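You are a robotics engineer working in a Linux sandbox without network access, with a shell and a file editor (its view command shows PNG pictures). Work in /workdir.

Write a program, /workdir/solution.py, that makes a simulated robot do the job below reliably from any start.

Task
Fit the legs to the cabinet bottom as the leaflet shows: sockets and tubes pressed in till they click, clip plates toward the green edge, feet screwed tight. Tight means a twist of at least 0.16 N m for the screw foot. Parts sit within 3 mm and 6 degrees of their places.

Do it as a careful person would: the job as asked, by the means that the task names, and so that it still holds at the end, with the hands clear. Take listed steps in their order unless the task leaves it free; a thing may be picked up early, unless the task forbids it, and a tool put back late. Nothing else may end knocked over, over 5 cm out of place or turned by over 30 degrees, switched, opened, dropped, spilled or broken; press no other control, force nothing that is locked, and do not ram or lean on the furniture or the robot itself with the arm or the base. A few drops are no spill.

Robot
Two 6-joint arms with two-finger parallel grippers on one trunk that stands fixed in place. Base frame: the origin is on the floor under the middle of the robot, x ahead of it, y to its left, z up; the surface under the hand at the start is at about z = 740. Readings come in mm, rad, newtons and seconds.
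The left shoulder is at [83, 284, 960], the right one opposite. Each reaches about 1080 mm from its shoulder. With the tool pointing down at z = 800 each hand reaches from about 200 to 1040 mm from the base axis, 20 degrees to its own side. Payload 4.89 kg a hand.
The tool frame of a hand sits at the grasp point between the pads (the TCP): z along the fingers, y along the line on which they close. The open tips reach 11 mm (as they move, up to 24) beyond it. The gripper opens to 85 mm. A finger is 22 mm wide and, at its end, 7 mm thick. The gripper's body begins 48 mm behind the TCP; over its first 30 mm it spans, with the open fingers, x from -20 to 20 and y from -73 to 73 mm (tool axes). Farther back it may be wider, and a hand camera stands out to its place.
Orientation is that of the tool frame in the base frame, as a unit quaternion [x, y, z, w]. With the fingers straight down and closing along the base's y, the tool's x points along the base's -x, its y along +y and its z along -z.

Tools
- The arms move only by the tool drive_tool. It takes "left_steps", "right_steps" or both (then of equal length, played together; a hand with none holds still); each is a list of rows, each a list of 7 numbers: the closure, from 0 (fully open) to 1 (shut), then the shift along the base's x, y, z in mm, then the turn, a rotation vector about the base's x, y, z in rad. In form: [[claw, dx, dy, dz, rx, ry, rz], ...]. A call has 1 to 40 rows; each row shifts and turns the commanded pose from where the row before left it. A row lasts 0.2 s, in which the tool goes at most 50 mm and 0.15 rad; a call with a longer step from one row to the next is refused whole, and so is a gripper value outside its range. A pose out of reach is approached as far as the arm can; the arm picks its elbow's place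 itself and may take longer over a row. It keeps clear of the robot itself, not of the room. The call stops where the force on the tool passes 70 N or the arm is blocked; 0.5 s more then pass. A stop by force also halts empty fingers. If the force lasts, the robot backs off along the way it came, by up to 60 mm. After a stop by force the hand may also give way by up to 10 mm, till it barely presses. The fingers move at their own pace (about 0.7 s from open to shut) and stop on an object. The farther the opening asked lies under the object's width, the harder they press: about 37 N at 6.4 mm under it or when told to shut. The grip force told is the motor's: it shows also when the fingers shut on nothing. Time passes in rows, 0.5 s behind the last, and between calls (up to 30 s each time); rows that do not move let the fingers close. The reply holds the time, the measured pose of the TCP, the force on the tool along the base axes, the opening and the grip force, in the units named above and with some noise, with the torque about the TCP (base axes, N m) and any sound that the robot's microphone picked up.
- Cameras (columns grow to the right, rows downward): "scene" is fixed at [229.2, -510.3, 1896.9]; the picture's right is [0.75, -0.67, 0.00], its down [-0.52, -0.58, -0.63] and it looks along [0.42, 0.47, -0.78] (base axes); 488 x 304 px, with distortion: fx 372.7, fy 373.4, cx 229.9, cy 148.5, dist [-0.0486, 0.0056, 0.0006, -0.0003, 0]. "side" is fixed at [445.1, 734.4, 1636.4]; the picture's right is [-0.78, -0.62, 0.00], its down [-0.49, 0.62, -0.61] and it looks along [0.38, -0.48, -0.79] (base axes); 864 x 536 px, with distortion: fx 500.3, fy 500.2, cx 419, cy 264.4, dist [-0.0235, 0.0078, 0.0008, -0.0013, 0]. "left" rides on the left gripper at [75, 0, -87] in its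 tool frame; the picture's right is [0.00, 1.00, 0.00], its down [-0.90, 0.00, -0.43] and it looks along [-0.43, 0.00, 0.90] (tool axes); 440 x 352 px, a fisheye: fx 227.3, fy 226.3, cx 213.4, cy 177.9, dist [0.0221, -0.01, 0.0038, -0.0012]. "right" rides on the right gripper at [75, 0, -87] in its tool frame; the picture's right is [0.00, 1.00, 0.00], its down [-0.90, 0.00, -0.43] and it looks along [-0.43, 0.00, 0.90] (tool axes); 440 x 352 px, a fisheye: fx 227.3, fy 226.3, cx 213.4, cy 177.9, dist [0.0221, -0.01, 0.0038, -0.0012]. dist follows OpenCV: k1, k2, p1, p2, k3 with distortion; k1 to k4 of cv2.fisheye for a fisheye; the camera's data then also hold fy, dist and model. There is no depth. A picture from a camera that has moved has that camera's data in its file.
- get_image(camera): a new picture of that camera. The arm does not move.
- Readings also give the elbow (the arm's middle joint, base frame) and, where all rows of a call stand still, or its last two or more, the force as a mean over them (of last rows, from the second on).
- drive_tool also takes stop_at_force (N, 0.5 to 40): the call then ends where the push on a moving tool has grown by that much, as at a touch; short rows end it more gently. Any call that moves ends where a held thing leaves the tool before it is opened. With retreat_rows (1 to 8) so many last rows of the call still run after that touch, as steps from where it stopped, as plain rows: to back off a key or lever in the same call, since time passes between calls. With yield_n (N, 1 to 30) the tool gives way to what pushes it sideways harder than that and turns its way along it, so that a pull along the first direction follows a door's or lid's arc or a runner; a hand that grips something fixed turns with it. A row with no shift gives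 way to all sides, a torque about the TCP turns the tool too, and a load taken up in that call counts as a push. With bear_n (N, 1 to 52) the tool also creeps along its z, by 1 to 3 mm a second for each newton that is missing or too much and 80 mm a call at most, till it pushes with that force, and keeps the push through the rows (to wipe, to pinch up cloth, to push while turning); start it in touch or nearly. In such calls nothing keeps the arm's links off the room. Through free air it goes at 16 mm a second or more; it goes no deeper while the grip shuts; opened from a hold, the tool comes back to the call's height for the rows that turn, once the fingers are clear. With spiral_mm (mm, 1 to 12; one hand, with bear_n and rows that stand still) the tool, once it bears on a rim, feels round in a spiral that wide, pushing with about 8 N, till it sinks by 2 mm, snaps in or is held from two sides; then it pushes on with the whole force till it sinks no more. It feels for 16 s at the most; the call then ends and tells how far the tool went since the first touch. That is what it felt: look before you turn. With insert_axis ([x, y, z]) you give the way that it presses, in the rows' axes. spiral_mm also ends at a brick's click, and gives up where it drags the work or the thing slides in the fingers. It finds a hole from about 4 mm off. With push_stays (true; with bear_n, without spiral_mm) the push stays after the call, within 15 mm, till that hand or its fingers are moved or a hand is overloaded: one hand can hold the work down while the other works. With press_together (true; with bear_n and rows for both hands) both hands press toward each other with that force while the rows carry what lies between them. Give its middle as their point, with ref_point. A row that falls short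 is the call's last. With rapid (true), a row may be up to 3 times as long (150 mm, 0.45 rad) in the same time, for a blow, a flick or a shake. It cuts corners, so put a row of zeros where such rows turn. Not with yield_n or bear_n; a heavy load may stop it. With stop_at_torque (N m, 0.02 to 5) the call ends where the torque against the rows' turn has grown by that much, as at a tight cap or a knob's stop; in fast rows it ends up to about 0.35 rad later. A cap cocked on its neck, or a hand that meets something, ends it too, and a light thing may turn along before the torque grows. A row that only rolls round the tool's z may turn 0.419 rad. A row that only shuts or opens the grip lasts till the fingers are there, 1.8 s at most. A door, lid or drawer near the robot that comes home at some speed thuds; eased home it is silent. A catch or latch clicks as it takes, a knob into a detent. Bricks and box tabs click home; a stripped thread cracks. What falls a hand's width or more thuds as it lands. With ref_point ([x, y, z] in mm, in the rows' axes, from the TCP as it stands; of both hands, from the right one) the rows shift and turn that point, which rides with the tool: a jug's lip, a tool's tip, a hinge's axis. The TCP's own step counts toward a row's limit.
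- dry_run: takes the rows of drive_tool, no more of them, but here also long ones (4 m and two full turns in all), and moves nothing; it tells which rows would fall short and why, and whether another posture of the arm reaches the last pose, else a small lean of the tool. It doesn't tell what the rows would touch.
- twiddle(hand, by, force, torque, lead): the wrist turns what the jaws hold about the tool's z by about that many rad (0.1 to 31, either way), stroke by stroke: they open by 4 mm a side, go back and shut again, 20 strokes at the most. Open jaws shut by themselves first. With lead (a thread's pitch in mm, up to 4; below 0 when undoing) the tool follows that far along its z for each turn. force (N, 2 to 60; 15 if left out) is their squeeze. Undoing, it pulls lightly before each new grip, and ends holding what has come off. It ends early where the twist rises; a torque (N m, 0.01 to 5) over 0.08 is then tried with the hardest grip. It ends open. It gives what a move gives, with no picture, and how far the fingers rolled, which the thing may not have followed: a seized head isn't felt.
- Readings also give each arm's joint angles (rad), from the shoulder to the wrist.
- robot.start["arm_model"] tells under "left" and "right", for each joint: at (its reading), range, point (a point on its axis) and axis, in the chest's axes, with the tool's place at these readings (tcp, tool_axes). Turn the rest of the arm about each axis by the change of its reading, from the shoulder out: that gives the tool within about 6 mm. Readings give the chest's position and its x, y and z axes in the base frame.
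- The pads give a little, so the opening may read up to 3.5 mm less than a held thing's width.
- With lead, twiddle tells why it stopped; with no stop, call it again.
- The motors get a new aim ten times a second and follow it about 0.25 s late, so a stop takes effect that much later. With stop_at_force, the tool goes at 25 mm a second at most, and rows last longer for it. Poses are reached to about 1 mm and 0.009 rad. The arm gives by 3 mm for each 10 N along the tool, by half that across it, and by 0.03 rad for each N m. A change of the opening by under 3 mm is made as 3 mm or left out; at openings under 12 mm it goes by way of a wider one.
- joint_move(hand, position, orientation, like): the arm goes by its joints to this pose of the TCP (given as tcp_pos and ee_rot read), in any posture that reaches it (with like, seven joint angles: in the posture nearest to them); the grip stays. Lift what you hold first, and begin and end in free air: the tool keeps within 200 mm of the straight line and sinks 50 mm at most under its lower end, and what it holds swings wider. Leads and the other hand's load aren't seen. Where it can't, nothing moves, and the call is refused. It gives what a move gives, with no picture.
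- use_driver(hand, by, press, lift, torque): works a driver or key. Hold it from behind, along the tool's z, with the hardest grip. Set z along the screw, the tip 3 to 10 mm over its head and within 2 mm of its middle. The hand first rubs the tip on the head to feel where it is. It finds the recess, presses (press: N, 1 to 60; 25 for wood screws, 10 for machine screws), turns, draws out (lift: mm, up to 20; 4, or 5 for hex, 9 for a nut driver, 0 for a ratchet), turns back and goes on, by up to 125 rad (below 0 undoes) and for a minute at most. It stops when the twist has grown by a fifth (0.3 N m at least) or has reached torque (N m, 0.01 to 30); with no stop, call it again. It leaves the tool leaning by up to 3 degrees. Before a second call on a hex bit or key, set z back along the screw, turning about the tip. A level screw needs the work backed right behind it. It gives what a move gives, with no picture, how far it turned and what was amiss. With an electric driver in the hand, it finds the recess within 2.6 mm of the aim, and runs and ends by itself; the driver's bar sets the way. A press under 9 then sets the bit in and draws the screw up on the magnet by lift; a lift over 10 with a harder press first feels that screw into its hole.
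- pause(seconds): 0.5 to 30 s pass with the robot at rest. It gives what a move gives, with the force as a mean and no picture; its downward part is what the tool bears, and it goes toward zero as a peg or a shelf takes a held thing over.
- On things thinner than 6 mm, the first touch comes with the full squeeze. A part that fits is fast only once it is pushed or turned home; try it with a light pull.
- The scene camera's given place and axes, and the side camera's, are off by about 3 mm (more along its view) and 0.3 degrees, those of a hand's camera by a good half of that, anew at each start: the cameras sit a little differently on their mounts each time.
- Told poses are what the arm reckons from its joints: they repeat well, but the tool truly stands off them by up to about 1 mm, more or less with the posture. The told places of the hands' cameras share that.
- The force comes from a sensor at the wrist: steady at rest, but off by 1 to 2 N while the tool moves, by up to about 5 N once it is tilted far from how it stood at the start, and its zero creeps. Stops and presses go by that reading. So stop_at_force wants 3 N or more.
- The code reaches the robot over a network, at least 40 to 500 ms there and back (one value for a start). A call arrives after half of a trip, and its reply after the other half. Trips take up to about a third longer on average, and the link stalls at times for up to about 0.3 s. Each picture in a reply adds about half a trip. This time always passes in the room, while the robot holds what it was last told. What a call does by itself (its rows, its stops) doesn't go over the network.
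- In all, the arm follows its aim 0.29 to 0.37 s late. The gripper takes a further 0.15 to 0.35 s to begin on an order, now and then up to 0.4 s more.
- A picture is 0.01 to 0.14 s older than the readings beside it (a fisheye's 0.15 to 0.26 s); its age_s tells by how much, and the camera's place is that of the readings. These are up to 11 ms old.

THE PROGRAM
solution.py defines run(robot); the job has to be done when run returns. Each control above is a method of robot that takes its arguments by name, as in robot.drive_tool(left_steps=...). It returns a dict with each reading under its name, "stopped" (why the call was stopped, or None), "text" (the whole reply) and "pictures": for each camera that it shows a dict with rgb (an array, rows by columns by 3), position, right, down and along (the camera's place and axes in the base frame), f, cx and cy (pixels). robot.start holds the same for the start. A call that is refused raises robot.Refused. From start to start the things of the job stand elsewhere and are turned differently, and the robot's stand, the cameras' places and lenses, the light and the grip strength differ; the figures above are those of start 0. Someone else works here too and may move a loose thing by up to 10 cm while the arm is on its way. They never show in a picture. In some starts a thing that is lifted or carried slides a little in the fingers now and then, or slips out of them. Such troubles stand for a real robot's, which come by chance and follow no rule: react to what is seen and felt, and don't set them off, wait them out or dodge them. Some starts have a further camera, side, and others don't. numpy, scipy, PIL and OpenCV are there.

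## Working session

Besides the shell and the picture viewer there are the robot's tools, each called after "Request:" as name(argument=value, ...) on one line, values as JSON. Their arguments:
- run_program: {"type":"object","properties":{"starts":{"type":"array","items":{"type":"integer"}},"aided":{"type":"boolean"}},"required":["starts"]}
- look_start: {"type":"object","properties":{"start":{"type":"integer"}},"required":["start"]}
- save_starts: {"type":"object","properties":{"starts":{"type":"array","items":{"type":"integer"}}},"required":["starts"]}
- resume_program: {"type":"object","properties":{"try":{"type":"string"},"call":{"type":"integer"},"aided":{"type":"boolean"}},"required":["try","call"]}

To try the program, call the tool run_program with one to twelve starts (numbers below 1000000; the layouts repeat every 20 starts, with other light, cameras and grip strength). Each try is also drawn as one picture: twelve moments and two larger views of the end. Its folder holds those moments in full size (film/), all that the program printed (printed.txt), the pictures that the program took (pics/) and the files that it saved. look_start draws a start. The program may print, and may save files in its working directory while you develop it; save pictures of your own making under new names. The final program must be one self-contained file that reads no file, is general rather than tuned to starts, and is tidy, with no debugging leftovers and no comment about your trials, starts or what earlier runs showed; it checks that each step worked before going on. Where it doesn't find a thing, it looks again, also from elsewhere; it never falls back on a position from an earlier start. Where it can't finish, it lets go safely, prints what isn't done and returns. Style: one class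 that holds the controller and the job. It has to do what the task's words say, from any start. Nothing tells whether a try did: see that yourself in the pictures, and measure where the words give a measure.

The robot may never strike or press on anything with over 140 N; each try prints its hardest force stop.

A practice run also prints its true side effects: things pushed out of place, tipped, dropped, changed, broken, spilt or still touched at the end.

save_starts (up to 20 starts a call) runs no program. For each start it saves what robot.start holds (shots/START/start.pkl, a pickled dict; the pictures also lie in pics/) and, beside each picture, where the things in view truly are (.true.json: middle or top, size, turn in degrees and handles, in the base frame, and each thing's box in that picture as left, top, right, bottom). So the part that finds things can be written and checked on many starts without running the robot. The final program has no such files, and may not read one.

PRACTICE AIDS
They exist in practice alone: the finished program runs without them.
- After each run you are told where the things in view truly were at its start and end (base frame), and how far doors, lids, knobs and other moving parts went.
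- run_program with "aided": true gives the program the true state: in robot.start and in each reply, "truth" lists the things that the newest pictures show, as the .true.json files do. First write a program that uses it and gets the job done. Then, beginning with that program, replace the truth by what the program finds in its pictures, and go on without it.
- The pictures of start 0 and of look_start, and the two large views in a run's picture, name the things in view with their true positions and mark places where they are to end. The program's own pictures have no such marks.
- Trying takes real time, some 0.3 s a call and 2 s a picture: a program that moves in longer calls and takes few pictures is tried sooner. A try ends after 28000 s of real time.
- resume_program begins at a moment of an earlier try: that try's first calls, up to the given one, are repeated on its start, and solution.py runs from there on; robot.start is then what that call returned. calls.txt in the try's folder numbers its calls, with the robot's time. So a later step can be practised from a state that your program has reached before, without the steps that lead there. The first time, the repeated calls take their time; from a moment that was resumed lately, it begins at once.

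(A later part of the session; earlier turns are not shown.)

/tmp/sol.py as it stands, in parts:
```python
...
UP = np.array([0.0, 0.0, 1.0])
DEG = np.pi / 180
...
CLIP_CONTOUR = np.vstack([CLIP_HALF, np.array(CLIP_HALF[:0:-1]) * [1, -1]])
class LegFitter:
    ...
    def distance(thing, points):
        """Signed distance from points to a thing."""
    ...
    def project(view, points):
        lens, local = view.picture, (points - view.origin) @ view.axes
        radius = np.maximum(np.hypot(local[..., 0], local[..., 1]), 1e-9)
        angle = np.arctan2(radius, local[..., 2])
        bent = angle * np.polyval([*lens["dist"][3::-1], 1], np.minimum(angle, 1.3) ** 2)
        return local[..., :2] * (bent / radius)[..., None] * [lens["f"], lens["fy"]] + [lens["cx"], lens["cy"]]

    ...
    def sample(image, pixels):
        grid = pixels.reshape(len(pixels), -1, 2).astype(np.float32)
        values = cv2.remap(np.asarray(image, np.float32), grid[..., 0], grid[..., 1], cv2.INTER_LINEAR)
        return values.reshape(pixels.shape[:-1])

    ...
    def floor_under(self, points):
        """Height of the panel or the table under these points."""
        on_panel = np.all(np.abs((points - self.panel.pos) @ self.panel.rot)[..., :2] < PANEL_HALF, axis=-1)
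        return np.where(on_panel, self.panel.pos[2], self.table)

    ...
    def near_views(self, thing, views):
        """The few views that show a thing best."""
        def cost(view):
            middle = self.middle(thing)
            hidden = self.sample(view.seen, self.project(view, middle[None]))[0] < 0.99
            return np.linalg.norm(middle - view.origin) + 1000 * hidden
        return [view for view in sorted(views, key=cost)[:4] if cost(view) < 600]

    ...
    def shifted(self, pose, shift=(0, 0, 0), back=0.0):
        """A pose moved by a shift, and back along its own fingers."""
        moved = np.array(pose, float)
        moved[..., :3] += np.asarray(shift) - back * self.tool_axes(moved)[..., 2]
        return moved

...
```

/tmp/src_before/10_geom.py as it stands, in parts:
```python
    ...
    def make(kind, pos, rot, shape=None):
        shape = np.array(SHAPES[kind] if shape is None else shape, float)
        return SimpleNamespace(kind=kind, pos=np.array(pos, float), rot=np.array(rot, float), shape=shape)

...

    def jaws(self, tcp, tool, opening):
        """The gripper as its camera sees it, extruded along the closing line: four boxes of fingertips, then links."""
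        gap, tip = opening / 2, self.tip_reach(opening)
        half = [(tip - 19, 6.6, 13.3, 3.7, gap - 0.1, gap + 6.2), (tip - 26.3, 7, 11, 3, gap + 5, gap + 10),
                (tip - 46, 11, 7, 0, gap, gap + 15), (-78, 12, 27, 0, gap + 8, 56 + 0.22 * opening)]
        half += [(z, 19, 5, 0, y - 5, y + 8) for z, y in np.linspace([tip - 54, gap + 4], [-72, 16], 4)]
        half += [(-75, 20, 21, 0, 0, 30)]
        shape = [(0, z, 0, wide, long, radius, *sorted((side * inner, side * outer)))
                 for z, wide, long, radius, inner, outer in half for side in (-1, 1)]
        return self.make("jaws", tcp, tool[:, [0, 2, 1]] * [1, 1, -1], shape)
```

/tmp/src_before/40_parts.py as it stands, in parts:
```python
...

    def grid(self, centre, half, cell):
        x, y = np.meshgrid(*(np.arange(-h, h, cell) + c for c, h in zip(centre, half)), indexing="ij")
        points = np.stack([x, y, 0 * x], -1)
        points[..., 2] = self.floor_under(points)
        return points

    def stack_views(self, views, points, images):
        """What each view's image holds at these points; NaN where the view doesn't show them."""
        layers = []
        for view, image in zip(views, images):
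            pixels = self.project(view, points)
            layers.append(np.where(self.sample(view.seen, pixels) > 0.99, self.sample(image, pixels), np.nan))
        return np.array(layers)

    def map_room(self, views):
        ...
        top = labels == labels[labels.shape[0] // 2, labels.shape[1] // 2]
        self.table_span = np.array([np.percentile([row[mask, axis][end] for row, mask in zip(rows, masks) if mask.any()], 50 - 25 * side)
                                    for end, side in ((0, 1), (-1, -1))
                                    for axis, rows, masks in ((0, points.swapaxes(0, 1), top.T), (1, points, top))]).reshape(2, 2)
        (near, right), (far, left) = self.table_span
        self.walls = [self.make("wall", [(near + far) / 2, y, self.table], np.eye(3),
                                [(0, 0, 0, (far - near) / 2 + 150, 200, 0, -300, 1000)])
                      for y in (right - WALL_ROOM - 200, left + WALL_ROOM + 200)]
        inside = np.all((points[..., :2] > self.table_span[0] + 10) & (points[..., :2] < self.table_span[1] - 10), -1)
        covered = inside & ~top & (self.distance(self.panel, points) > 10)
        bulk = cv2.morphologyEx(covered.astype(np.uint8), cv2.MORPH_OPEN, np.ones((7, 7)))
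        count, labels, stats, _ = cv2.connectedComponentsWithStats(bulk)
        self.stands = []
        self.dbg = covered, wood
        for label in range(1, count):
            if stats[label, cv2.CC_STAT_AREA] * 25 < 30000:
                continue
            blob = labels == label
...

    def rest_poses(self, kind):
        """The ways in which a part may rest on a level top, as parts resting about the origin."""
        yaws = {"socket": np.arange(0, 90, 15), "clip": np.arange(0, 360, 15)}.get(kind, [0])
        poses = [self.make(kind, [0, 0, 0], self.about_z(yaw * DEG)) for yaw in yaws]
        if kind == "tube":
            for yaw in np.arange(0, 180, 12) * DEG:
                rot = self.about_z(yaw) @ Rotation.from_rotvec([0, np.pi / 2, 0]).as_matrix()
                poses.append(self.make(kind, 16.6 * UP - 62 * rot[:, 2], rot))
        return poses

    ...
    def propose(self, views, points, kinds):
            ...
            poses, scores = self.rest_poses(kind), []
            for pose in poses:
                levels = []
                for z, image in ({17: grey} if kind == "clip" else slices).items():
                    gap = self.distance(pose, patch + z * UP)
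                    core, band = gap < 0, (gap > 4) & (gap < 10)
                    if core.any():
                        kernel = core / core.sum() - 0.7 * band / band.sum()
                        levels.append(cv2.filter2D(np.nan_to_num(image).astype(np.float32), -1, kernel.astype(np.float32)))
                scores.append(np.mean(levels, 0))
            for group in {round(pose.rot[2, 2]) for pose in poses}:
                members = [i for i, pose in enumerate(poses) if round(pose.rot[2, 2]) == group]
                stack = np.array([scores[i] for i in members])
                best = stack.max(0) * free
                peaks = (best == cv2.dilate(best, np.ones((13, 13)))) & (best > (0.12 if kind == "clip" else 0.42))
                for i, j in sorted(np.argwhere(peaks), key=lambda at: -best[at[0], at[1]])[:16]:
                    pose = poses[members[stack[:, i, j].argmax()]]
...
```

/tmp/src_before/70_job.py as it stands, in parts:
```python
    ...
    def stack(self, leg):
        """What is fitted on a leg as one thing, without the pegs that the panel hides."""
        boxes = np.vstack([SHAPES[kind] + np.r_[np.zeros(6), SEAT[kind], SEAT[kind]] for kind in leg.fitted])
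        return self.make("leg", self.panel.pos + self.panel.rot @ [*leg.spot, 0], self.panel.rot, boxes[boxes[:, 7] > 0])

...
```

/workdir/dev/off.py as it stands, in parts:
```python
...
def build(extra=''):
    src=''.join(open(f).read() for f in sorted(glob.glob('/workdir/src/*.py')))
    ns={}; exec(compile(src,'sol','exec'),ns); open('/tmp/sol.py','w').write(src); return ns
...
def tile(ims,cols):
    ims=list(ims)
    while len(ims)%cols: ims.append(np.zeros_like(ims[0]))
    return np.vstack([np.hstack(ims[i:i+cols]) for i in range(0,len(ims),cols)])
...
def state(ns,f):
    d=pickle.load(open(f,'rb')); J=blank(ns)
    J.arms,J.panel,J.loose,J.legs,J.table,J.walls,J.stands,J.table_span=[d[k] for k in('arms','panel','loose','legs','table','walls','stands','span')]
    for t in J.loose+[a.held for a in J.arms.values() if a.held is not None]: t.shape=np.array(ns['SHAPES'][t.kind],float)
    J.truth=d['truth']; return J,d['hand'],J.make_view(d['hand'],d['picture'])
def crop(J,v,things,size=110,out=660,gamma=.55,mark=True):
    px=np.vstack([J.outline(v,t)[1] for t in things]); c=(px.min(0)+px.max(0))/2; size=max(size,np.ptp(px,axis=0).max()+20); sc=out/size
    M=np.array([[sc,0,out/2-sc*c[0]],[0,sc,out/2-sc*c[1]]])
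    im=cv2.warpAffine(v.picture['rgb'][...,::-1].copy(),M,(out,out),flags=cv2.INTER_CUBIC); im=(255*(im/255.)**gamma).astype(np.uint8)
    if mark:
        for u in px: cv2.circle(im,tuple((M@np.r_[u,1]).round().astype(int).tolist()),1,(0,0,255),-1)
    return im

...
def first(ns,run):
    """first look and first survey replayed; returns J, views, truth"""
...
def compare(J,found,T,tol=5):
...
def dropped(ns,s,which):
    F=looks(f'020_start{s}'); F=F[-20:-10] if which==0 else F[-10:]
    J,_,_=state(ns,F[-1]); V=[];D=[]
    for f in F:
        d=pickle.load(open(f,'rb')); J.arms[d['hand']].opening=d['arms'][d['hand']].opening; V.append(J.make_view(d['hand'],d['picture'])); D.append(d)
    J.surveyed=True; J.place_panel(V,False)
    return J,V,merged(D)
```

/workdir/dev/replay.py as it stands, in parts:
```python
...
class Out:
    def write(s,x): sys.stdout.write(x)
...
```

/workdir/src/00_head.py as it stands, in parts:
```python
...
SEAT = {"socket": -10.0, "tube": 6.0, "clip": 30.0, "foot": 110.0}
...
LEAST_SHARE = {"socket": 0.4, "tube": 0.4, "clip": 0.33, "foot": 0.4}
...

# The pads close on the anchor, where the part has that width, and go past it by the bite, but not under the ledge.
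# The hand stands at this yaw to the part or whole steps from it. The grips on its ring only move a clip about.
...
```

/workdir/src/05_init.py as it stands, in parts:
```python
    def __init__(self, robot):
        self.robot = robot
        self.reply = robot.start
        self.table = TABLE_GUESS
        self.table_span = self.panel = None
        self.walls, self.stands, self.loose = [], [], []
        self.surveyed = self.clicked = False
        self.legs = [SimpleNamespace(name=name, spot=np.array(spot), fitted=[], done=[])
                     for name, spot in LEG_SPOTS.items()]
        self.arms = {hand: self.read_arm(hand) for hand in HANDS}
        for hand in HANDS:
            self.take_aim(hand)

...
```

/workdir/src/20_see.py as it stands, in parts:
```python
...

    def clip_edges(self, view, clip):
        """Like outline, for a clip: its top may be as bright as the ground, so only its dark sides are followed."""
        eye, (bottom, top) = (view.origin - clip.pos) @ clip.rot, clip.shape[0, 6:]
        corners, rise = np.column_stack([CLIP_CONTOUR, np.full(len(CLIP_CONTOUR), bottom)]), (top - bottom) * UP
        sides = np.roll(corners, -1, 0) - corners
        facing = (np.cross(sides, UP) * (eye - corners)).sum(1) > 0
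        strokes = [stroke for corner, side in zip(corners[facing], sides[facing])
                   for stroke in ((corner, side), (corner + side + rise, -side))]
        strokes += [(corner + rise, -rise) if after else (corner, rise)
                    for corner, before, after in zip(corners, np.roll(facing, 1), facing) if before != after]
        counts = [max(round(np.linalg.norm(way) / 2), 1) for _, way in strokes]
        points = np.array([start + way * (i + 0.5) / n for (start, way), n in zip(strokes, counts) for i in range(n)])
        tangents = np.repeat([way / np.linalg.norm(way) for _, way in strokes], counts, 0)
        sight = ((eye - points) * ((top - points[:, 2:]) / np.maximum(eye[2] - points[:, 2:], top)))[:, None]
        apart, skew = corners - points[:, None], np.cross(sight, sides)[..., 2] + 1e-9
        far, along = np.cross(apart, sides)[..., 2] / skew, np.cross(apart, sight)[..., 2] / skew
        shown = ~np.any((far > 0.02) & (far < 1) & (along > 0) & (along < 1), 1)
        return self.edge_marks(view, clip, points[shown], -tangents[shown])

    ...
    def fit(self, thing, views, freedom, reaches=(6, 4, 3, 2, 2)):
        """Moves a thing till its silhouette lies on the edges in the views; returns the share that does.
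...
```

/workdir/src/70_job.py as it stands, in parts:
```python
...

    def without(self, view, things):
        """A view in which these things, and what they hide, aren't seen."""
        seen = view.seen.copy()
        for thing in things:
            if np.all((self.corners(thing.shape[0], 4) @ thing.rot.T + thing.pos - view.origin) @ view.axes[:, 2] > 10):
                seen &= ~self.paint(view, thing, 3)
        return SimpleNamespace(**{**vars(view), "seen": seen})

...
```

View /tmp/a.png

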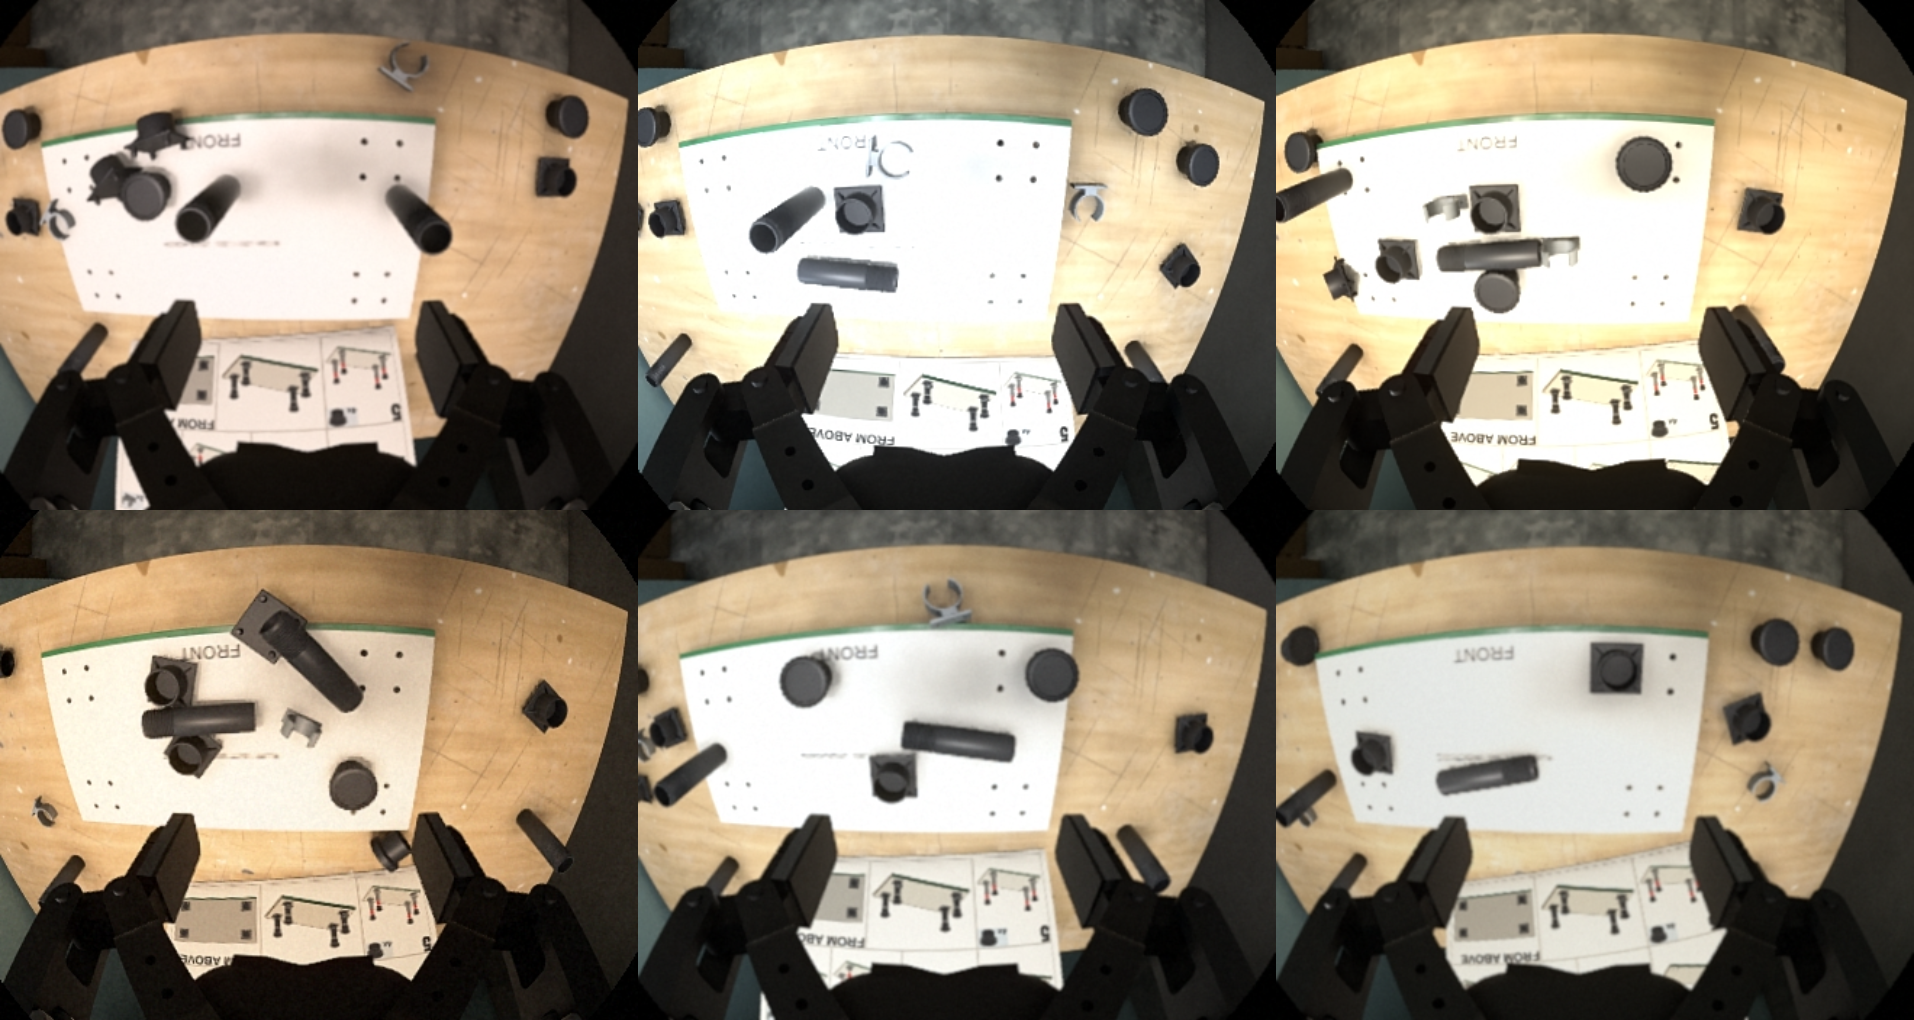

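```bash
cd /workdir && python3 - <<'EOF'
p='src/20_see.py'; s=open(p).read()
old=s[s.index("    def clip_edges"):s.index("        counts = [max(round")]
new='''    def clip_edges(self, view, clip):
        """Like outline, for a clip: what faces up may be as bright as the ground, so only its dark faces count."""
        if (view.origin - self.middle(clip)) @ clip.rot[:, 2] < 0:
            clip = self.flipped(clip)
        eye, (bottom, top) = (view.origin - clip.pos) @ clip.rot, clip.shape[0, 6:]
        corners, rise = np.column_stack([CLIP_CONTOUR, np.full(len(CLIP_CONTOUR), bottom)]), (top - bottom) * UP
        sides = np.roll(corners, -1, 0) - corners
        normals = np.cross(sides, UP) / np.linalg.norm(sides, axis=1)[:, None]
        dark = ((normals * (eye - corners)).sum(1) > 0) & (normals @ clip.rot[2] < 0.55)
        strokes = list(zip(corners[dark], sides[dark]))
        strokes += [(corner + side + rise, -side) if own else (corner + rise, side)
                    for corner, side, own in zip(corners, sides, dark) if own != (clip.rot[2, 2] < 0.55)]
        strokes += [(corner + rise, -rise) if after else (corner, rise)
                    for corner, before, after in zip(corners, np.roll(dark, 1), dark) if before != after]
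'''
s=s.replace(old,new); open(p,'w').write(s)
p='src/10_geom.py'; s=open(p).read()
s=s.replace('''    def jaws(self''','''    def turned(self, thing, turn, shift=0.0):
        """A copy of a thing, turned about its middle by a rotation vector and then shifted."""
        middle, turn = self.middle(thing), Rotation.from_rotvec(turn).as_matrix()
        return self.make(thing.kind, middle + turn @ (thing.pos - middle) + shift, turn @ thing.rot, thing.shape)

    def flipped(self, thing):
        return self.turned(thing, np.pi * thing.rot[:, 0])

    def hull(self, thing):
        """Points all over a thing's outside."""
        corners = np.array([np.split(self.corners(box, 12), 2) for box in thing.shape], object)
        return np.vstack([self.corners(box, 12) for box in thing.shape]) @ thing.rot.T + thing.pos

    def jaws(self''').replace('''        corners = np.array([np.split(self.corners(box, 12), 2) for box in thing.shape], object)\n''','')
open(p,'w').write(s)
EOF
cat > /tmp/e6.py <<'EOF'
import sys; sys.path.insert(0,'/workdir/dev')
from off import *
ns=build(); ims=[]; DEG=ns['DEG']; UP=ns['UP']
def tumbled(J,kind):
    out=[]
    for tilt in {'tube':(60,75,90),'clip':(25,60,90)}.get(kind,(0,35,70,105,140,180)):
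        n=max(1,round((24 if kind=='tube' else 12)*np.sin(tilt*DEG)))
        for head in np.arange(n)*360/n:
            for spin in {'socket':(0,30,60),'clip':np.arange(0,360,45)}.get(kind,(0,)):
                p=J.make(kind,[0,0,0],Rotation.from_euler('ZYZ',[head,tilt,spin],degrees=True).as_matrix())
                p.pos-=np.r_[J.middle(p)[:2],J.hull(p)[:,2].min()]; out.append(p)
    return out
for s in map(int,sys.argv[1:]):
    J,V,T=dropped(ns,s,0)
    for q in T:
        if 3<q['tilt'] and not('clip' in q['name'] and q['tilt']>177):
            kind=[k for k in ns['SEAT'] if k in q['name']][0]
            c=np.array(q['centre'])+[3,-3,0]; c[2]=J.floor_under(c); t=time.time(); R=[]
            vs=J.near_views(J.make(kind,c,np.eye(3)),V)
            for p in tumbled(J,kind):
                p.pos+=c; p.share=J.fit(p,vs,np.diag([5,5,3,.25,.25,.25]),(8,5,3,2,2)); R.append(p)
            R.sort(key=lambda p:-p.share)
            d=lambda p:(round(p.share,2),round(np.linalg.norm(J.middle(p)+(p.rot@[-6.7,0,0] if p.kind=='clip' else 0)-q['centre'])),round(np.degrees(np.arccos(np.clip(p.rot[2,2],-1,1)))))
            good=[p for p in R if abs(p.rot[:,2]@R[0].rot[:,2])>.98 and np.linalg.norm(J.middle(p)-J.middle(R[0]))<4]
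            other=[p for p in R if not any(p is g for g in good)]
            print(s,kind,q['tilt'],len(R),'best',d(R[0]),'n',len(good),'next',d(other[0]),'%.1fs'%(time.time()-t),flush=True)
            ims.append(crop(J,vs[0],[R[0]],60,260)); ims.append(crop(J,vs[1],[R[0]],60,260))
cv2.imwrite(f'/tmp/a{sys.argv[1]}.png',tile(ims,6))
EOF
export OMP_NUM_THREADS=1 OPENBLAS_NUM_THREADS=1; python3 /tmp/e6.py 41 42 43 47 48 > /tmp/o1 & python3 /tmp/e6.py 44 > /tmp/o2; wait; cat /tmp/o1 /tmp/o2; python3 -c "
import cv2,numpy as np
cv2.imwrite('/tmp/a.png',np.vstack([cv2.imread('/tmp/a41.png'),cv2.imread('/tmp/a44.png')]))"
```

```text
41 socket 105 120 best (0.7, 2, 104) n 6 next (0.35, 2, 116) 2.6s
41 socket 105 120 best (0.61, 1, 105) n 5 next (0.31, 3, 67) 2.7s
42 tube 90 68 best (0.71, 1, 91) n 13 next (0.49, 12, 79) 0.7s
43 clip 90 216 best (0.41, 2, 88) n 15 next (0.35, 6, 91) 9.2s
43 clip 90 216 best (0.37, 3, 89) n 12 next (0.35, 6, 78) 9.7s
43 tube 90 68 best (0.66, 2, 90) n 6 next (0.59, 9, 80) 0.7s
43 socket 40 120 best (0.82, 1, 40) n 12 next (0.55, 6, 148) 2.8s
47 clip 157 216 best (0.47, 3, 21) n 11 next (0.35, 8, 51) 9.2s
47 tube 90 68 best (0.8, 2, 92) n 12 next (0.56, 6, 84) 0.8s
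48 tube 90 68 best (0.81, 3, 92) n 11 next (0.78, 7, 88) 0.8s
48 foot 76 40 best (0.8, 2, 77) n 5 next (0.41, 6, 100) 0.5s
44 clip 90 216 best (0.48, 3, 90) n 25 next (0.34, 7, 91) 9.6s
44 socket 180 120 best (0.55, 1, 178) n 7 next (0.46, 16, 6) 2.7s
44 tube 70 68 best (0.64, 2, 69) n 7 next (0.41, 13, 84) 0.8s
44 tube 80 68 best (0.59, 2, 79) n 9 next (0.53, 4, 84) 0.8s
44 foot 75 40 best (0.6, 1, 75) n 4 next (0.38, 6, 103) 0.5s
44 foot 88 40 best (0.78, 3, 87) n 4 next (0.47, 7, 71) 0.5s
```

View /tmp/a.png

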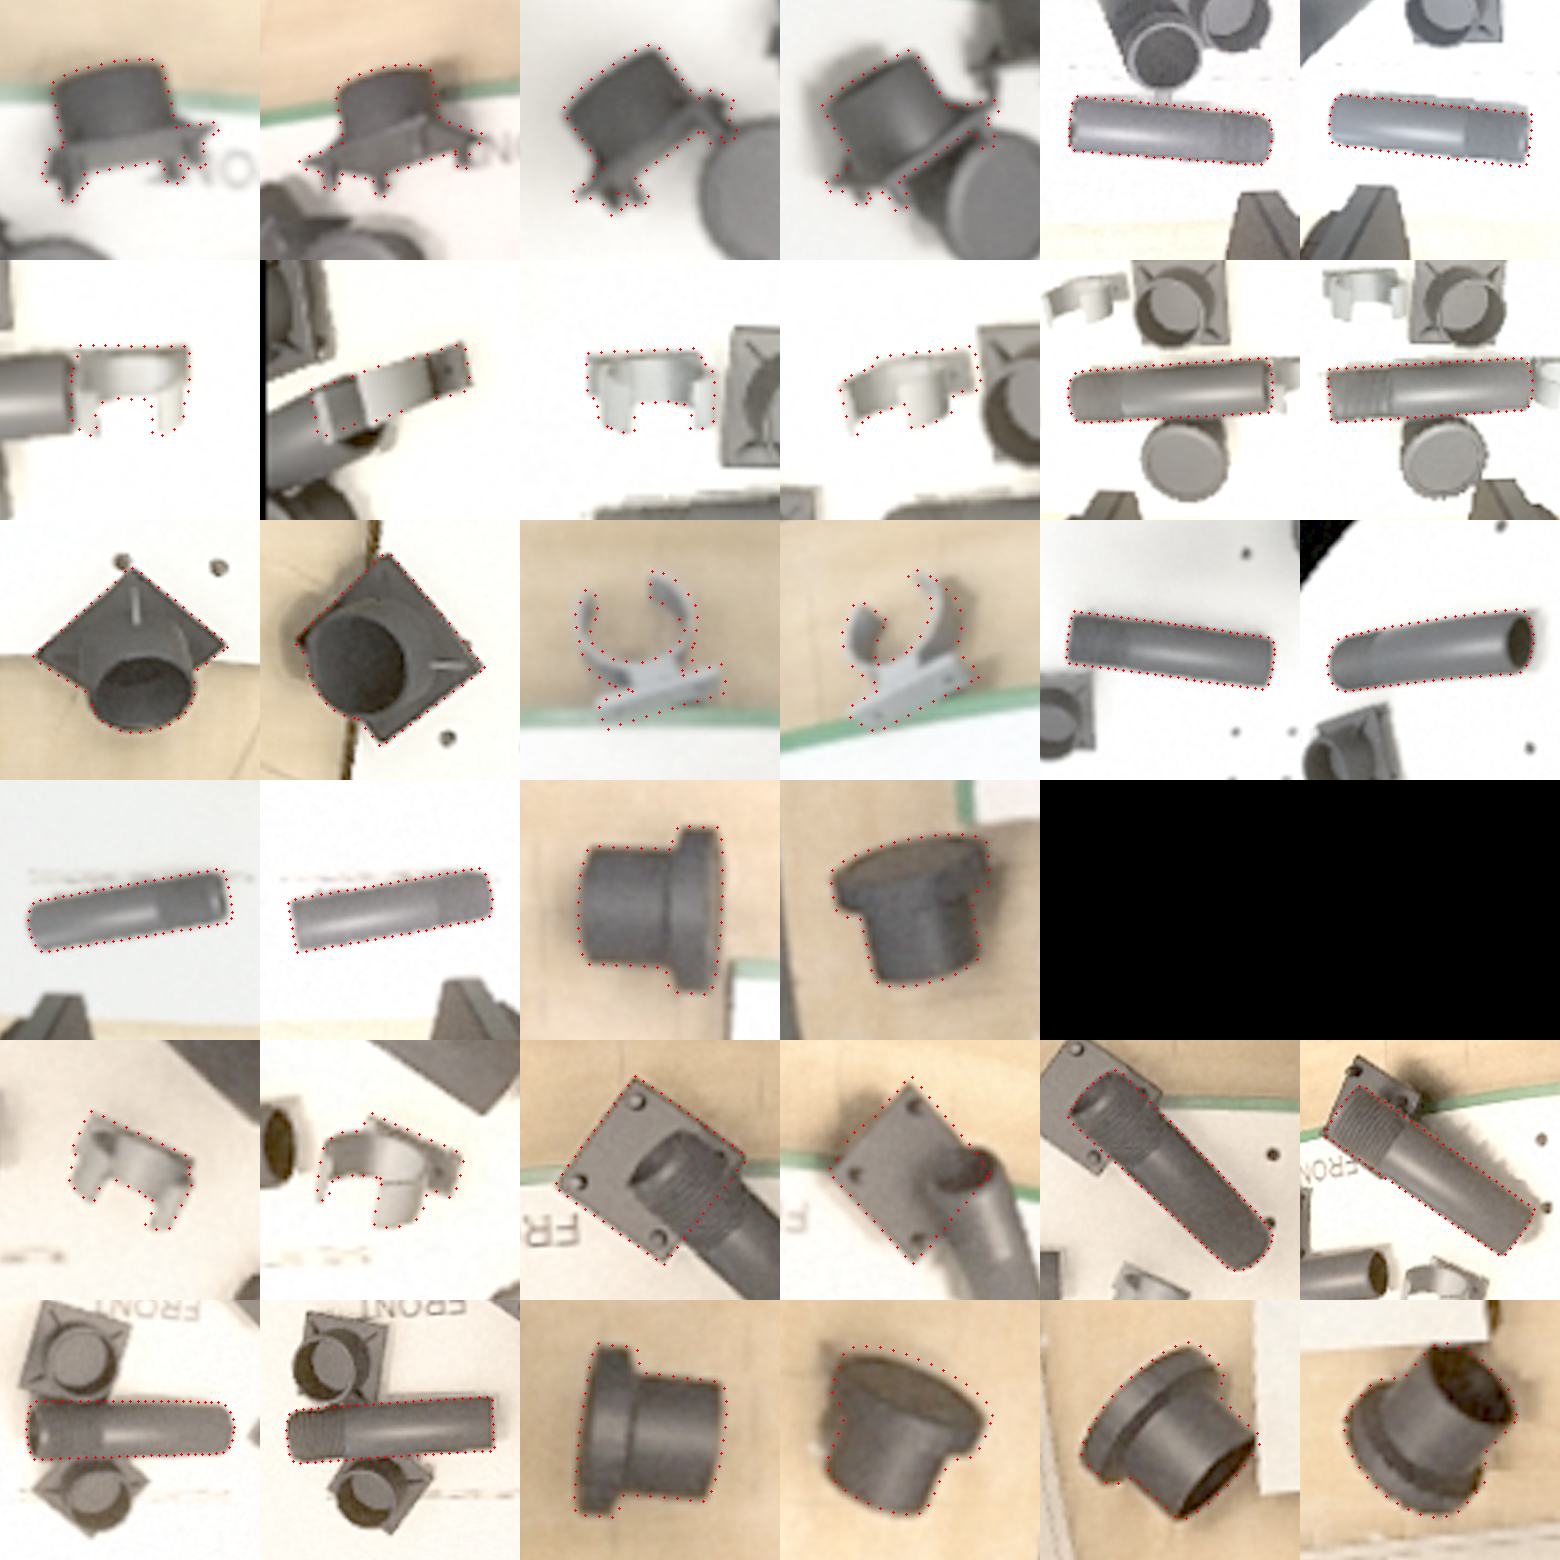

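```bash
cd /workdir && python3 - <<'EOF'
p='src/40_parts.py'; s=open(p).read()
s=s[:s.index("    def rest_poses")]+'''    def resting(self, kind, heading, tilt=0, spin=0):
        """A part turned by these angles in degrees, with its middle over the origin and resting on that level."""
        part = self.make(kind, [0, 0, 0], Rotation.from_euler("ZYZ", [heading, tilt, spin], degrees=True).as_matrix())
        part.pos -= np.r_[self.middle(part)[:2], self.hull(part)[:, 2].min() * (tilt > 0)]
        return part

    @staticmethod
    def upright(part):
        return part.rot[2, 2] > np.cos(9 * DEG)

    def play(self, part, shift, turn):
        """The freedom of a loose part for a fit: an upright one stays so."""
        if not self.upright(part):
            return np.diag([shift, shift, 0.6 * shift, turn, turn, turn])
        return np.diag([shift, shift, 0.7, 0, 0, turn * (part.kind in ("socket", "clip"))])[[0, 1, 2, 5]]

    def propose(self, views):
        """Parts that may be on the table, the likeliest first, by how well the space that looks solid matches them."""
        points = self.grid(self.panel.pos[:2], (450, 650), 2.5)
        slices = {}
        for z in (13, 30, 70, 110):
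            lowest = np.sort(self.stack_views(views, points + z * UP, [view.solid for view in views]), 0)
            slices[z] = np.nan_to_num((lowest[0] + lowest[1]) / 2)
        grey = [view.solid * np.clip(view.light / 0.25 - 1.5, 0, 1) for view in views]
        grey = self.stack_views(views, points + 17 * UP, grey)
        grey = np.nansum(grey, 0) / np.maximum(np.isfinite(grey).sum(0), 1)
        offsets = np.arange(-30, 31) * 2.5
        patch = np.stack([*np.meshgrid(offsets, offsets, indexing="ij"), np.zeros((61, 61))], -1)
        free = self.on_table(points)
        for thing in self.stands + self.stacks():
            free &= self.distance(thing, points + 10 * UP) > 8
        found = []
        for kind, tilt, headings in LIKELY_POSES:
            poses, scores = [self.resting(kind, heading, tilt) for heading in headings], []
            for pose in poses:
                levels = []
                for z, image in ({17: grey} if kind == "clip" else slices).items():
                    gap = self.distance(pose, patch + z * UP)
                    core, band = gap < 0, (gap > 4) & (gap < 10)
                    if core.any():
                        kernel = np.float32(core / core.sum() - 0.7 * band / band.sum())
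                        levels.append(cv2.filter2D(np.float32(image), -1, kernel))
                scores.append(np.mean(levels, 0))
            best, which = np.max(scores, 0) * free, np.argmax(scores, 0)
            peaks = (best == cv2.dilate(best, np.ones((13, 13)))) & (best > (0.1 if kind == "clip" else 0.35))
            for i, j in sorted(np.argwhere(peaks), key=lambda at: -best[at[0], at[1]])[:20]:
                for turn in (0, 30, 60) if kind == "socket" else (0,):
                    found.append((best[i, j], self.turned(poses[which[i, j]], turn * DEG * UP, points[i, j])))
        return [part for _, part in sorted(found, key=lambda entry: -entry[0])]

    def near_views(self, thing, views):
        """The few views that show a thing best."""
        def cost(view):
            middle = self.middle(thing)
            hidden = self.sample(view.seen, self.project(view, middle[None]))[0] < 0.99
            return np.linalg.norm(middle - view.origin) + 1000 * hidden
        return [view for view in sorted(views, key=cost)[:4] if cost(view) < 600]

    def tumble(self, seed, views):
        """The best fit of a part near a seed, tried in all the ways in which it may have come to lie."""
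        tilts, count, spins = ODD_POSES[seed.kind]
        spot, views = np.r_[self.middle(seed)[:2], self.floor_under(self.middle(seed))], self.near_views(seed, views)
        parts = [self.turned(self.resting(seed.kind, heading, tilt, spin), 0 * UP, spot) for tilt in tilts
                 for heading in np.linspace(0, 360, max(round(count * np.sin(tilt * DEG)), 1), False) for spin in spins]
        for keep in (8, 1):
            for part in parts:
                part.share = self.fit(part, views, self.play(part, 5, 0.25), (8, 5, 3, 2)) - ODD_HANDICAP
            parts = sorted(parts, key=lambda part: -part.share)[:keep]
        return parts[0]

    def apart(self, part, others):
        return all(np.linalg.norm(self.middle(part) - self.middle(other)) > 30
                   and min(self.distance(other, self.middle(part)), self.distance(part, self.middle(other))) > 5
                   for other in others)

    def missing(self, kind, found):
        """How many parts of a kind are neither fitted nor among these."""
        return (sum(step == kind and kind not in leg.fitted for step, leg in self.steps)
                - sum(part.kind == kind for part in found))

    def sift(self, candidates):
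        """The best of these parts that don't overlap, and no more of them than there are."""
        found = []
        for part in sorted(candidates, key=lambda part: -part.share):
            if part.share > LEAST_SHARE[part.kind] and self.missing(part.kind, found) > 0 \\
                    and self.apart(part, found + self.stacks()):
                found.append(part)
        return found

    def thread_up(self, tube, views):
        """Whether a fallen tube has its thread, a darker band, at the end that is taken for its top."""
        evidence = 0.0
        for view in self.near_views(tube, views):
            eye = (view.origin - tube.pos) @ tube.rot
            angles = np.arctan2(eye[1], eye[0]) + np.linspace(-0.7, 0.7, 9)
            ring = tube.shape[0, 5] * np.stack([np.cos(angles), np.sin(angles), 0 * angles], 1)
            for side in (1, -1):
                heights = tube.shape[0, 7] / 2 + side * (tube.shape[0, 7] / 2 - THREAD_LENGTH + np.r_[-8:-2, 3:9])
                pixels = self.project(view, (ring + heights[:, None, None] * UP) @ tube.rot.T + tube.pos)
                smooth, threaded = np.split(self.sample(view.light, pixels), 2)
                if self.sample(view.seen, pixels).min() > 0.99:
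                    evidence += side * np.abs(smooth.mean(0) - threaded.mean(0)).mean()
                    self.dbg.append(round(side * np.abs(smooth.mean(0) - threaded.mean(0)).mean(),3))
        return evidence > 0

    def find_parts(self, views):
        """The loose parts. Those that are missing or newly placed are also looked for as fallen."""
        candidates = self.propose(views)
        for part in candidates:
            part.share = self.fit(part, self.near_views(part, views), self.play(part, 5, 0.2))
        found = self.sift(candidates)
        for kind in SEAT:
            seeds = []
            for part in candidates:
                if part.kind == kind and self.missing(kind, found) > 0 and self.apart(part, found + seeds):
                    seeds.append(part)
            seeds = seeds[:SEEDS] + [part for part in found if part.kind == kind and self.surveyed and all(
                np.linalg.norm(part.pos - old.pos) > 6 for old in self.loose)]
            candidates += [self.tumble(seed, views) for seed in seeds]
        self.dbg = []; self.cand = candidates
        found = self.sift(candidates)
        for part in found:
            if part.kind == "tube" and abs(part.rot[2, 2]) < 0.9:
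                wrong_way = not self.thread_up(part, views)
            else:
                wrong_way = part.kind in ("tube", "clip") and part.rot[2, 2] < 0
            if wrong_way:
                vars(part).update(vars(self.flipped(part)))
        return found
'''
s=s.replace('''        inside = np.all((points[..., :2] > self.table_span[0] + 10) & (points[..., :2] < self.table_span[1] - 10), -1)
        covered = inside & ~top''','''        covered = self.on_table(points) & ~top''')
s=s.replace('''    def grid(self''','''    def on_table(self, points):
        return np.all((points[..., :2] > self.table_span[0] + 10) & (points[..., :2] < self.table_span[1] - 10), -1)

    def grid(self''')
open(p,'w').write(s)
p='src/00_head.py'; s=open(p).read()
s=s.replace('''# The pads close''','''# Poses in degrees. Likely ones: kind, tilt, headings. Odd ones: tilts, number of headings, spins about the part's axis.
LIKELY_POSES = (("socket", 0, range(0, 90, 15)), ("tube", 0, [0]), ("tube", 90, range(0, 180, 12)),
                ("clip", 0, range(0, 360, 15)), ("foot", 0, [0]))
ODD_POSES = {"socket": ((35, 70, 105, 140, 180), 12, (0, 30, 60)), "tube": ((55, 72, 89), 24, [0]),
             "clip": ((25, 60, 90), 10, range(0, 360, 45)), "foot": ((35, 75, 105, 140, 180), 16, [0])}
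ODD_HANDICAP = 0.04
SEEDS = 4
THREAD_LENGTH = 38.0

# The pads close''')
open(p,'w').write(s)
p='src/05_init.py'; s=open(p).read()
s=s.replace('''        self.arms = {''','''        self.steps = [(kind, leg) for kind in SEAT for leg in self.legs if kind != "clip" or leg.spot[0] < 0]
        self.arms = {''')
open(p,'w').write(s)
p='src/70_job.py'; s=open(p).read()
s=s.replace('''    def without(self''','''    def stacks(self):
        return [self.stack(leg) for leg in self.legs if leg.fitted]

    def without(self''')
open(p,'w').write(s)
EOF
sed -i "s/    J.truth=d\['truth'\]; return J,d\['hand'\]/    J.steps=[(k,g) for k in ns['SEAT'] for g in J.legs if k!='clip' or g.spot[0]<0]\n    J.truth=d['truth']; return J,d['hand']/" dev/off.py
cat > /tmp/e5.py <<'EOF'
import sys; sys.path.insert(0,'/workdir/dev')
from off import *
ns=build(); ims=[]; w=int(sys.argv[1])
for s in (41,42,43,44,47,48):
    J,V,T=dropped(ns,s,w); J.loose=first(ns,f'020_start{s}')[0].find_parts(first(ns,f'020_start{s}')[1])
    t=time.time(); found=J.find_parts(V); e,m,x=compare(J,found,T)
    print(s,len(T),J.panel.pos.round(),'odd',[(a[0][0],*a[1:]) for a in e if a[3]>3 or a[4]>3],'\n   miss',m,'extra',x,round(time.time()-t,1),'\n   thread',J.dbg,flush=True)
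    for p in found:
        if p.kind=='tube' and not J.upright(p):
            v=J.near_views(p,V)[0]; top=J.make('tube',p.pos,p.rot); top.shape[0,6]=85; ims.append(crop(J,v,[top],160,260))
cv2.imwrite(f'/tmp/a{w}.png',tile(ims,6))
EOF
export OMP_NUM_THREADS=1 OPENBLAS_NUM_THREADS=1; python3 /tmp/e5.py 0 > /tmp/o1 2>&1 & python3 /tmp/e5.py 1 > /tmp/o2 2>&1; wait; cat /tmp/o1 /tmp/o2 | sed 's/np.float32//g;s/np.float64//g'; python3 -c "
import cv2,numpy as np
cv2.imwrite('/tmp/a.png',np.vstack([cv2.imread('/tmp/a0.png'),cv2.imread('/tmp/a1.png')]))"
```

```text
41 14 [794. 174. 759.] odd [('c', (1.3), 0.58, 180, 0), ('s', (2.2), 0.66, 105, 104), ('s', (1.3), 0.56, 105, 105)] 
   miss [] extra [] 26.1 
   thread []
42 14 [793. 175. 759.] odd [('c', (2.2), 0.54, 180, 0), ('t', (0.6), 0.69, 90, 91)] 
   miss [] extra [] 22.7 
   thread [(0.054), (-0.029), (0.16), (-0.036), (0.052), (-0.016), (0.051), (-0.027)]
43 14 [793. 174. 759.] odd [('t', (2.2), 0.65, 90, 89), ('s', (1.4), 0.78, 40, 40)] 
   miss [('clip', [811.0, 255.0, 781.0], 90), ('clip', [757.0, 125.0, 781.0], 90)] extra [] 44.9 
   thread [(0.027), (-0.069), (0.042), (-0.122), (0.024), (-0.094), (-0.056)]
44 14 [794. 174. 759.] odd [('t', (1.9), 0.59, 70, 69), ('t', (1.2), 0.56, 80, 80), ('f', (1.7), 0.57, 75, 75), ('f', (2.7), 0.74, 88, 88)] 
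   miss [('clip', [774.0, 277.0, 781.0], 90), ('socket', [664.0, 245.0, 778.0], 180)] extra [] 52.9 
   thread [(0.064), (-0.008), (0.189), (-0.036), (0.091), (-0.011), (0.133), (-0.026), (0.018), (-0.145), (0.032), (-0.099), (0.012), (-0.066), (0.042), (-0.107)]
47 14 [794. 175. 760.] odd [('c', (3.3), 0.43, 157, 21), ('t', (2.0), 0.77, 90, 92), ('f', (2.2), 0.78, 0, 4)] 
   miss [] extra [] 33.9 
   thread [(0.03), (-0.099), (0.029), (-0.058), (0.035), (-0.064), (0.02), (-0.05)]
48 14 [793. 175. 761.] odd [('t', (3.0), 0.8, 90, 92), ('f', (1.4), 0.77, 76, 77), ('s', (2.8), 0.61, 0, 4)] 
   miss [] extra [] 9.7 
   thread [(0.148), (-0.024), (0.076), (-0.009), (0.083), (-0.021), (0.038), (-0.033)]
41 14 [794. 174. 759.] odd [('c', (1.3), 0.62, 180, 0), ('s', (2.2), 0.56, 105, 105), ('s', (2.0), 0.56, 105, 105)] 
   miss [] extra [] 24.9 
   thread []
42 14 [793. 175. 759.] odd [('c', (2.4), 0.55, 180, 0), ('t', (1.4), 0.66, 90, 90)] 
   miss [] extra [] 21.9 
   thread [(0.073), (-0.024), (0.119), (-0.016), (0.068), (-0.015)]
43 14 [793. 174. 759.] odd [('t', (3.5), 0.58, 90, 93), ('s', (2.3), 0.75, 40, 39)] 
   miss [('clip', [811.0, 255.0, 781.0], 90), ('clip', [757.0, 125.0, 781.0], 90), ('socket', [827.0, 41.0, 778.0], 0)] extra [('socket', [1248.0, -236.0, 784.0], 0.74, 77)] 35.9 
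   thread [(-0.081), (0.016), (-0.072), (0.017), (-0.076), (0.022), (-0.063)]
44 14 [794. 174. 759.] odd [('t', (2.7), 0.59, 70, 71), ('t', (1.5), 0.42, 80, 80), ('f', (1.9), 0.6, 75, 76), ('f', (1.8), 0.72, 88, 87)] 
   miss [('clip', [774.0, 277.0, 781.0], 90), ('socket', [664.0, 245.0, 778.0], 180)] extra [] 49.2 
   thread [(0.068), (-0.008), (0.177), (-0.034), (0.13), (-0.013), (-0.027), (0.103), (-0.01), (0.102), (-0.008), (0.091), (-0.019), (0.096), (-0.034)]
47 14 [794. 175. 760.] odd [('c', (3.2), 0.43, 157, 20), ('t', (1.8), 0.64, 90, 92)] 
   miss [] extra [] 27.1 
   thread [(0.023), (-0.093), (0.023), (-0.069), (0.034), (-0.059), (0.019), (-0.043)]
48 14 [793. 175. 761.] odd [('t', (2.6), 0.76, 90, 92), ('f', (1.7), 0.73, 76, 76)] 
   miss [] extra [] 8.5 
   thread [(0.034), (-0.026), (0.088), (-0.012), (0.055), (-0.032)]
```

View /tmp/a.png

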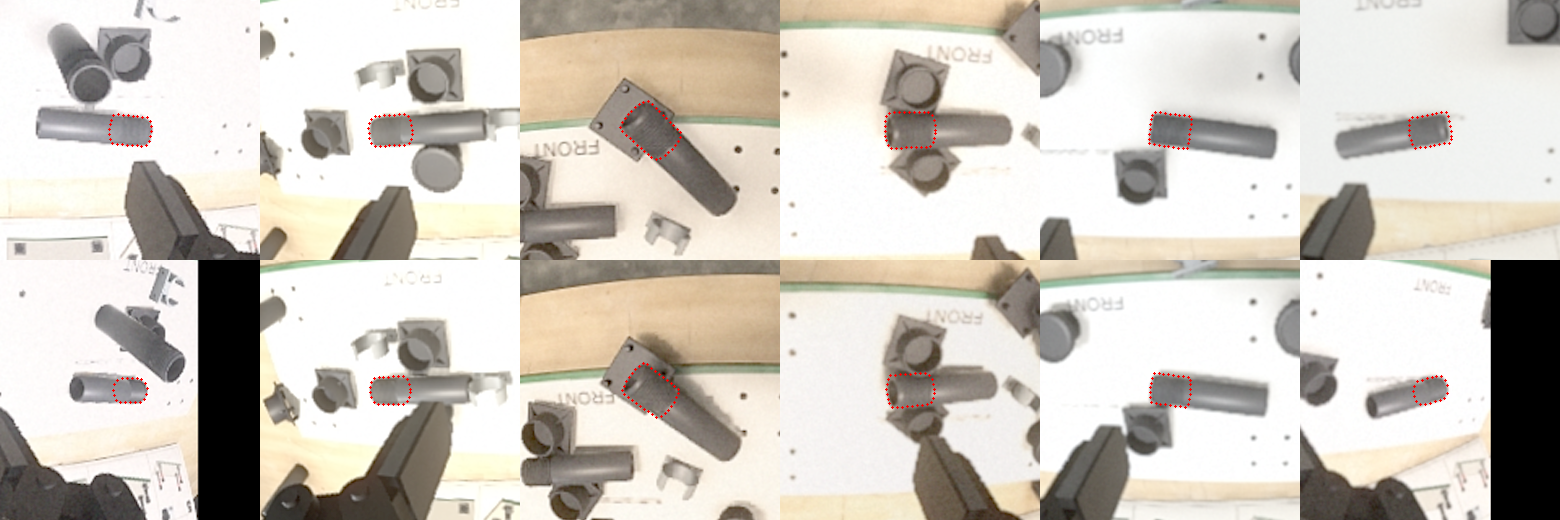

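```bash
cd /workdir && cat > /tmp/e7.py <<'EOF'
import sys; sys.path.insert(0,'/workdir/dev')
from off import *
ns=build(); ims=[]; UP=ns['UP']
for s,w in ((43,0),(43,1),(44,0),(44,1)):
    J,V,T=dropped(ns,s,w)
    C=J.propose(V)
    print(s,w,'clip seeds',[p.pos[:2].round().astype(int).tolist() for p in C if p.kind=='clip'])
    for q in T:
        if 'clip' in q['name'] and q['tilt']==90:
            seed=min([p for p in C if p.kind=='clip'],key=lambda p:np.linalg.norm(p.pos[:2]-q['centre'][:2]))
            c=np.array(q['centre'],float); good=J.make('clip',c,np.eye(3))
            out=[]
            for sd in (seed,good):
                for mode in ('dark','outline'):
                    if mode=='outline': J.clip_edges=J.outline
                    p=J.tumble(sd,V); out.append((mode,round(p.share,2),round(np.linalg.norm(J.middle(p)+p.rot@[-6.7,0,0]-c)),p.rot[2].round(1).tolist()))
                    vars(J).pop('clip_edges',None)
            print('  ',q['centre'],'seed off',(seed.pos[:2]-c[:2]).round(),out,flush=True)
    if (s,w)==(43,1):
        p=J.tumble(J.make('socket',[1248,-236,740],np.eye(3)),V); print(p.share,len(J.near_views(p,V)))
        for v in J.near_views(p,V): ims.append(crop(J,v,[p],160,300))
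cv2.imwrite('/tmp/a.png',tile(ims,4))
EOF
python3 /tmp/e7.py
```

```text
43 0 clip seeds [[831, 257], [778, 122], [788, 257], [736, 119], [813, 227], [763, 142], [711, 317], [798, 174], [706, 357], [636, 69], [846, 197], [693, 274], [691, 69], [848, 162], [581, 242], [646, 267], [826, 24], [1126, 47], [1106, 37], [691, -58]]
   [811.0, 255.0, 781.0] seed off [20.  2.] [('dark', 0.21, 8, [0.8, 0.6, 0.2]), ('outline', 0.56, 2, [1.0, -0.0, -0.0]), ('dark', 0.37, 2, [1.0, 0.0, -0.0]), ('outline', 0.57, 2, [1.0, -0.0, -0.0])]
   [757.0, 125.0, 781.0] seed off [ 6. 17.] [('dark', 0.25, 13, [-0.2, 0.9, 0.3]), ('outline', 0.38, 5, [-0.1, 1.0, -0.0]), ('dark', 0.34, 4, [1.0, 0.2, -0.0]), ('outline', 0.61, 2, [1.0, 0.0, 0.0])]
43 1 clip seeds [[1126, 42], [761, 142], [773, 122], [828, 257], [813, 222], [733, 124], [798, 269], [738, 104], [718, 314], [846, 199], [806, 174], [708, 364], [691, 149], [691, 187], [653, -93], [691, 227], [633, 149], [823, 22], [818, 142], [713, -31]]
   [811.0, 255.0, 781.0] seed off [17.  2.] [('dark', 0.39, 2, [1.0, -0.0, -0.0]), ('outline', 0.48, 2, [1.0, 0.1, 0.0]), ('dark', 0.39, 2, [1.0, -0.0, -0.0]), ('outline', 0.48, 1, [1.0, 0.0, 0.0])]
   [757.0, 125.0, 781.0] seed off [16. -3.] [('dark', 0.35, 2, [1.0, -0.0, 0.1]), ('outline', 0.55, 1, [1.0, 0.0, 0.0]), ('dark', 0.39, 2, [1.0, 0.1, -0.0]), ('outline', 0.56, 1, [1.0, -0.0, -0.0])]
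0.688753392072488 0
44 0 clip seeds [[931, -171], [909, -211], [791, 272], [766, 304], [759, 257], [694, 77], [681, 319], [1164, 47], [1189, 54], [736, 327], [739, 172], [646, 79], [694, 129], [779, 184], [844, 327], [786, 167], [839, 357], [749, 152], [679, 274], [694, 167]]
   [774.0, 277.0, 781.0] seed off [17. -5.] [('dark', 0.44, 3, [1.0, 0.0, 0.0]), ('outline', 0.76, 2, [1.0, -0.0, 0.0]), ('dark', 0.44, 4, [1.0, -0.0, -0.0]), ('outline', 0.76, 2, [1.0, -0.0, 0.0])]
44 1 clip seeds [[931, -171], [909, -211], [764, 301], [791, 266], [1179, 44], [891, -194], [756, 261], [1201, 54], [681, 329], [784, 191], [796, 171], [751, 159], [749, 184], [691, 164], [691, 1], [686, 259], [691, 129], [691, 74], [714, 314], [719, 249]]
   [774.0, 277.0, 781.0] seed off [ 17. -11.] [('dark', 0.22, 26, [-0.3, -0.0, 0.9]), ('outline', 0.78, 2, [1.0, -0.0, 0.0]), ('dark', 0.47, 2, [1.0, 0.0, 0.0]), ('outline', 0.79, 2, [1.0, 0.0, -0.0])]Traceback (most recent call last):
  File "/tmp/e7.py", line 22, in <module>
    cv2.imwrite('/tmp/a.png',tile(ims,4))
                             ~~~~^^^^^^^
  File "/workdir/dev/off.py", line 21, in tile
    return np.vstack([np.hstack(ims[i:i+cols]) for i in range(0,len(ims),cols)])
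           ~~~~~~~~~^^^^^^^^^^^^^^^^^^^^^^^^^^^^^^^^^^^^^^^^^^^^^^^^^^^^^^^^^^^^
    return _nx.concatenate(arrs, 0, dtype=dtype, casting=casting)
           ~~~~~~~~~~~~~~~^^^^^^^^^^^^^^^^^^^^^^^^^^^^^^^^^^^^^^^
ValueError: need at least one array to concatenate
```

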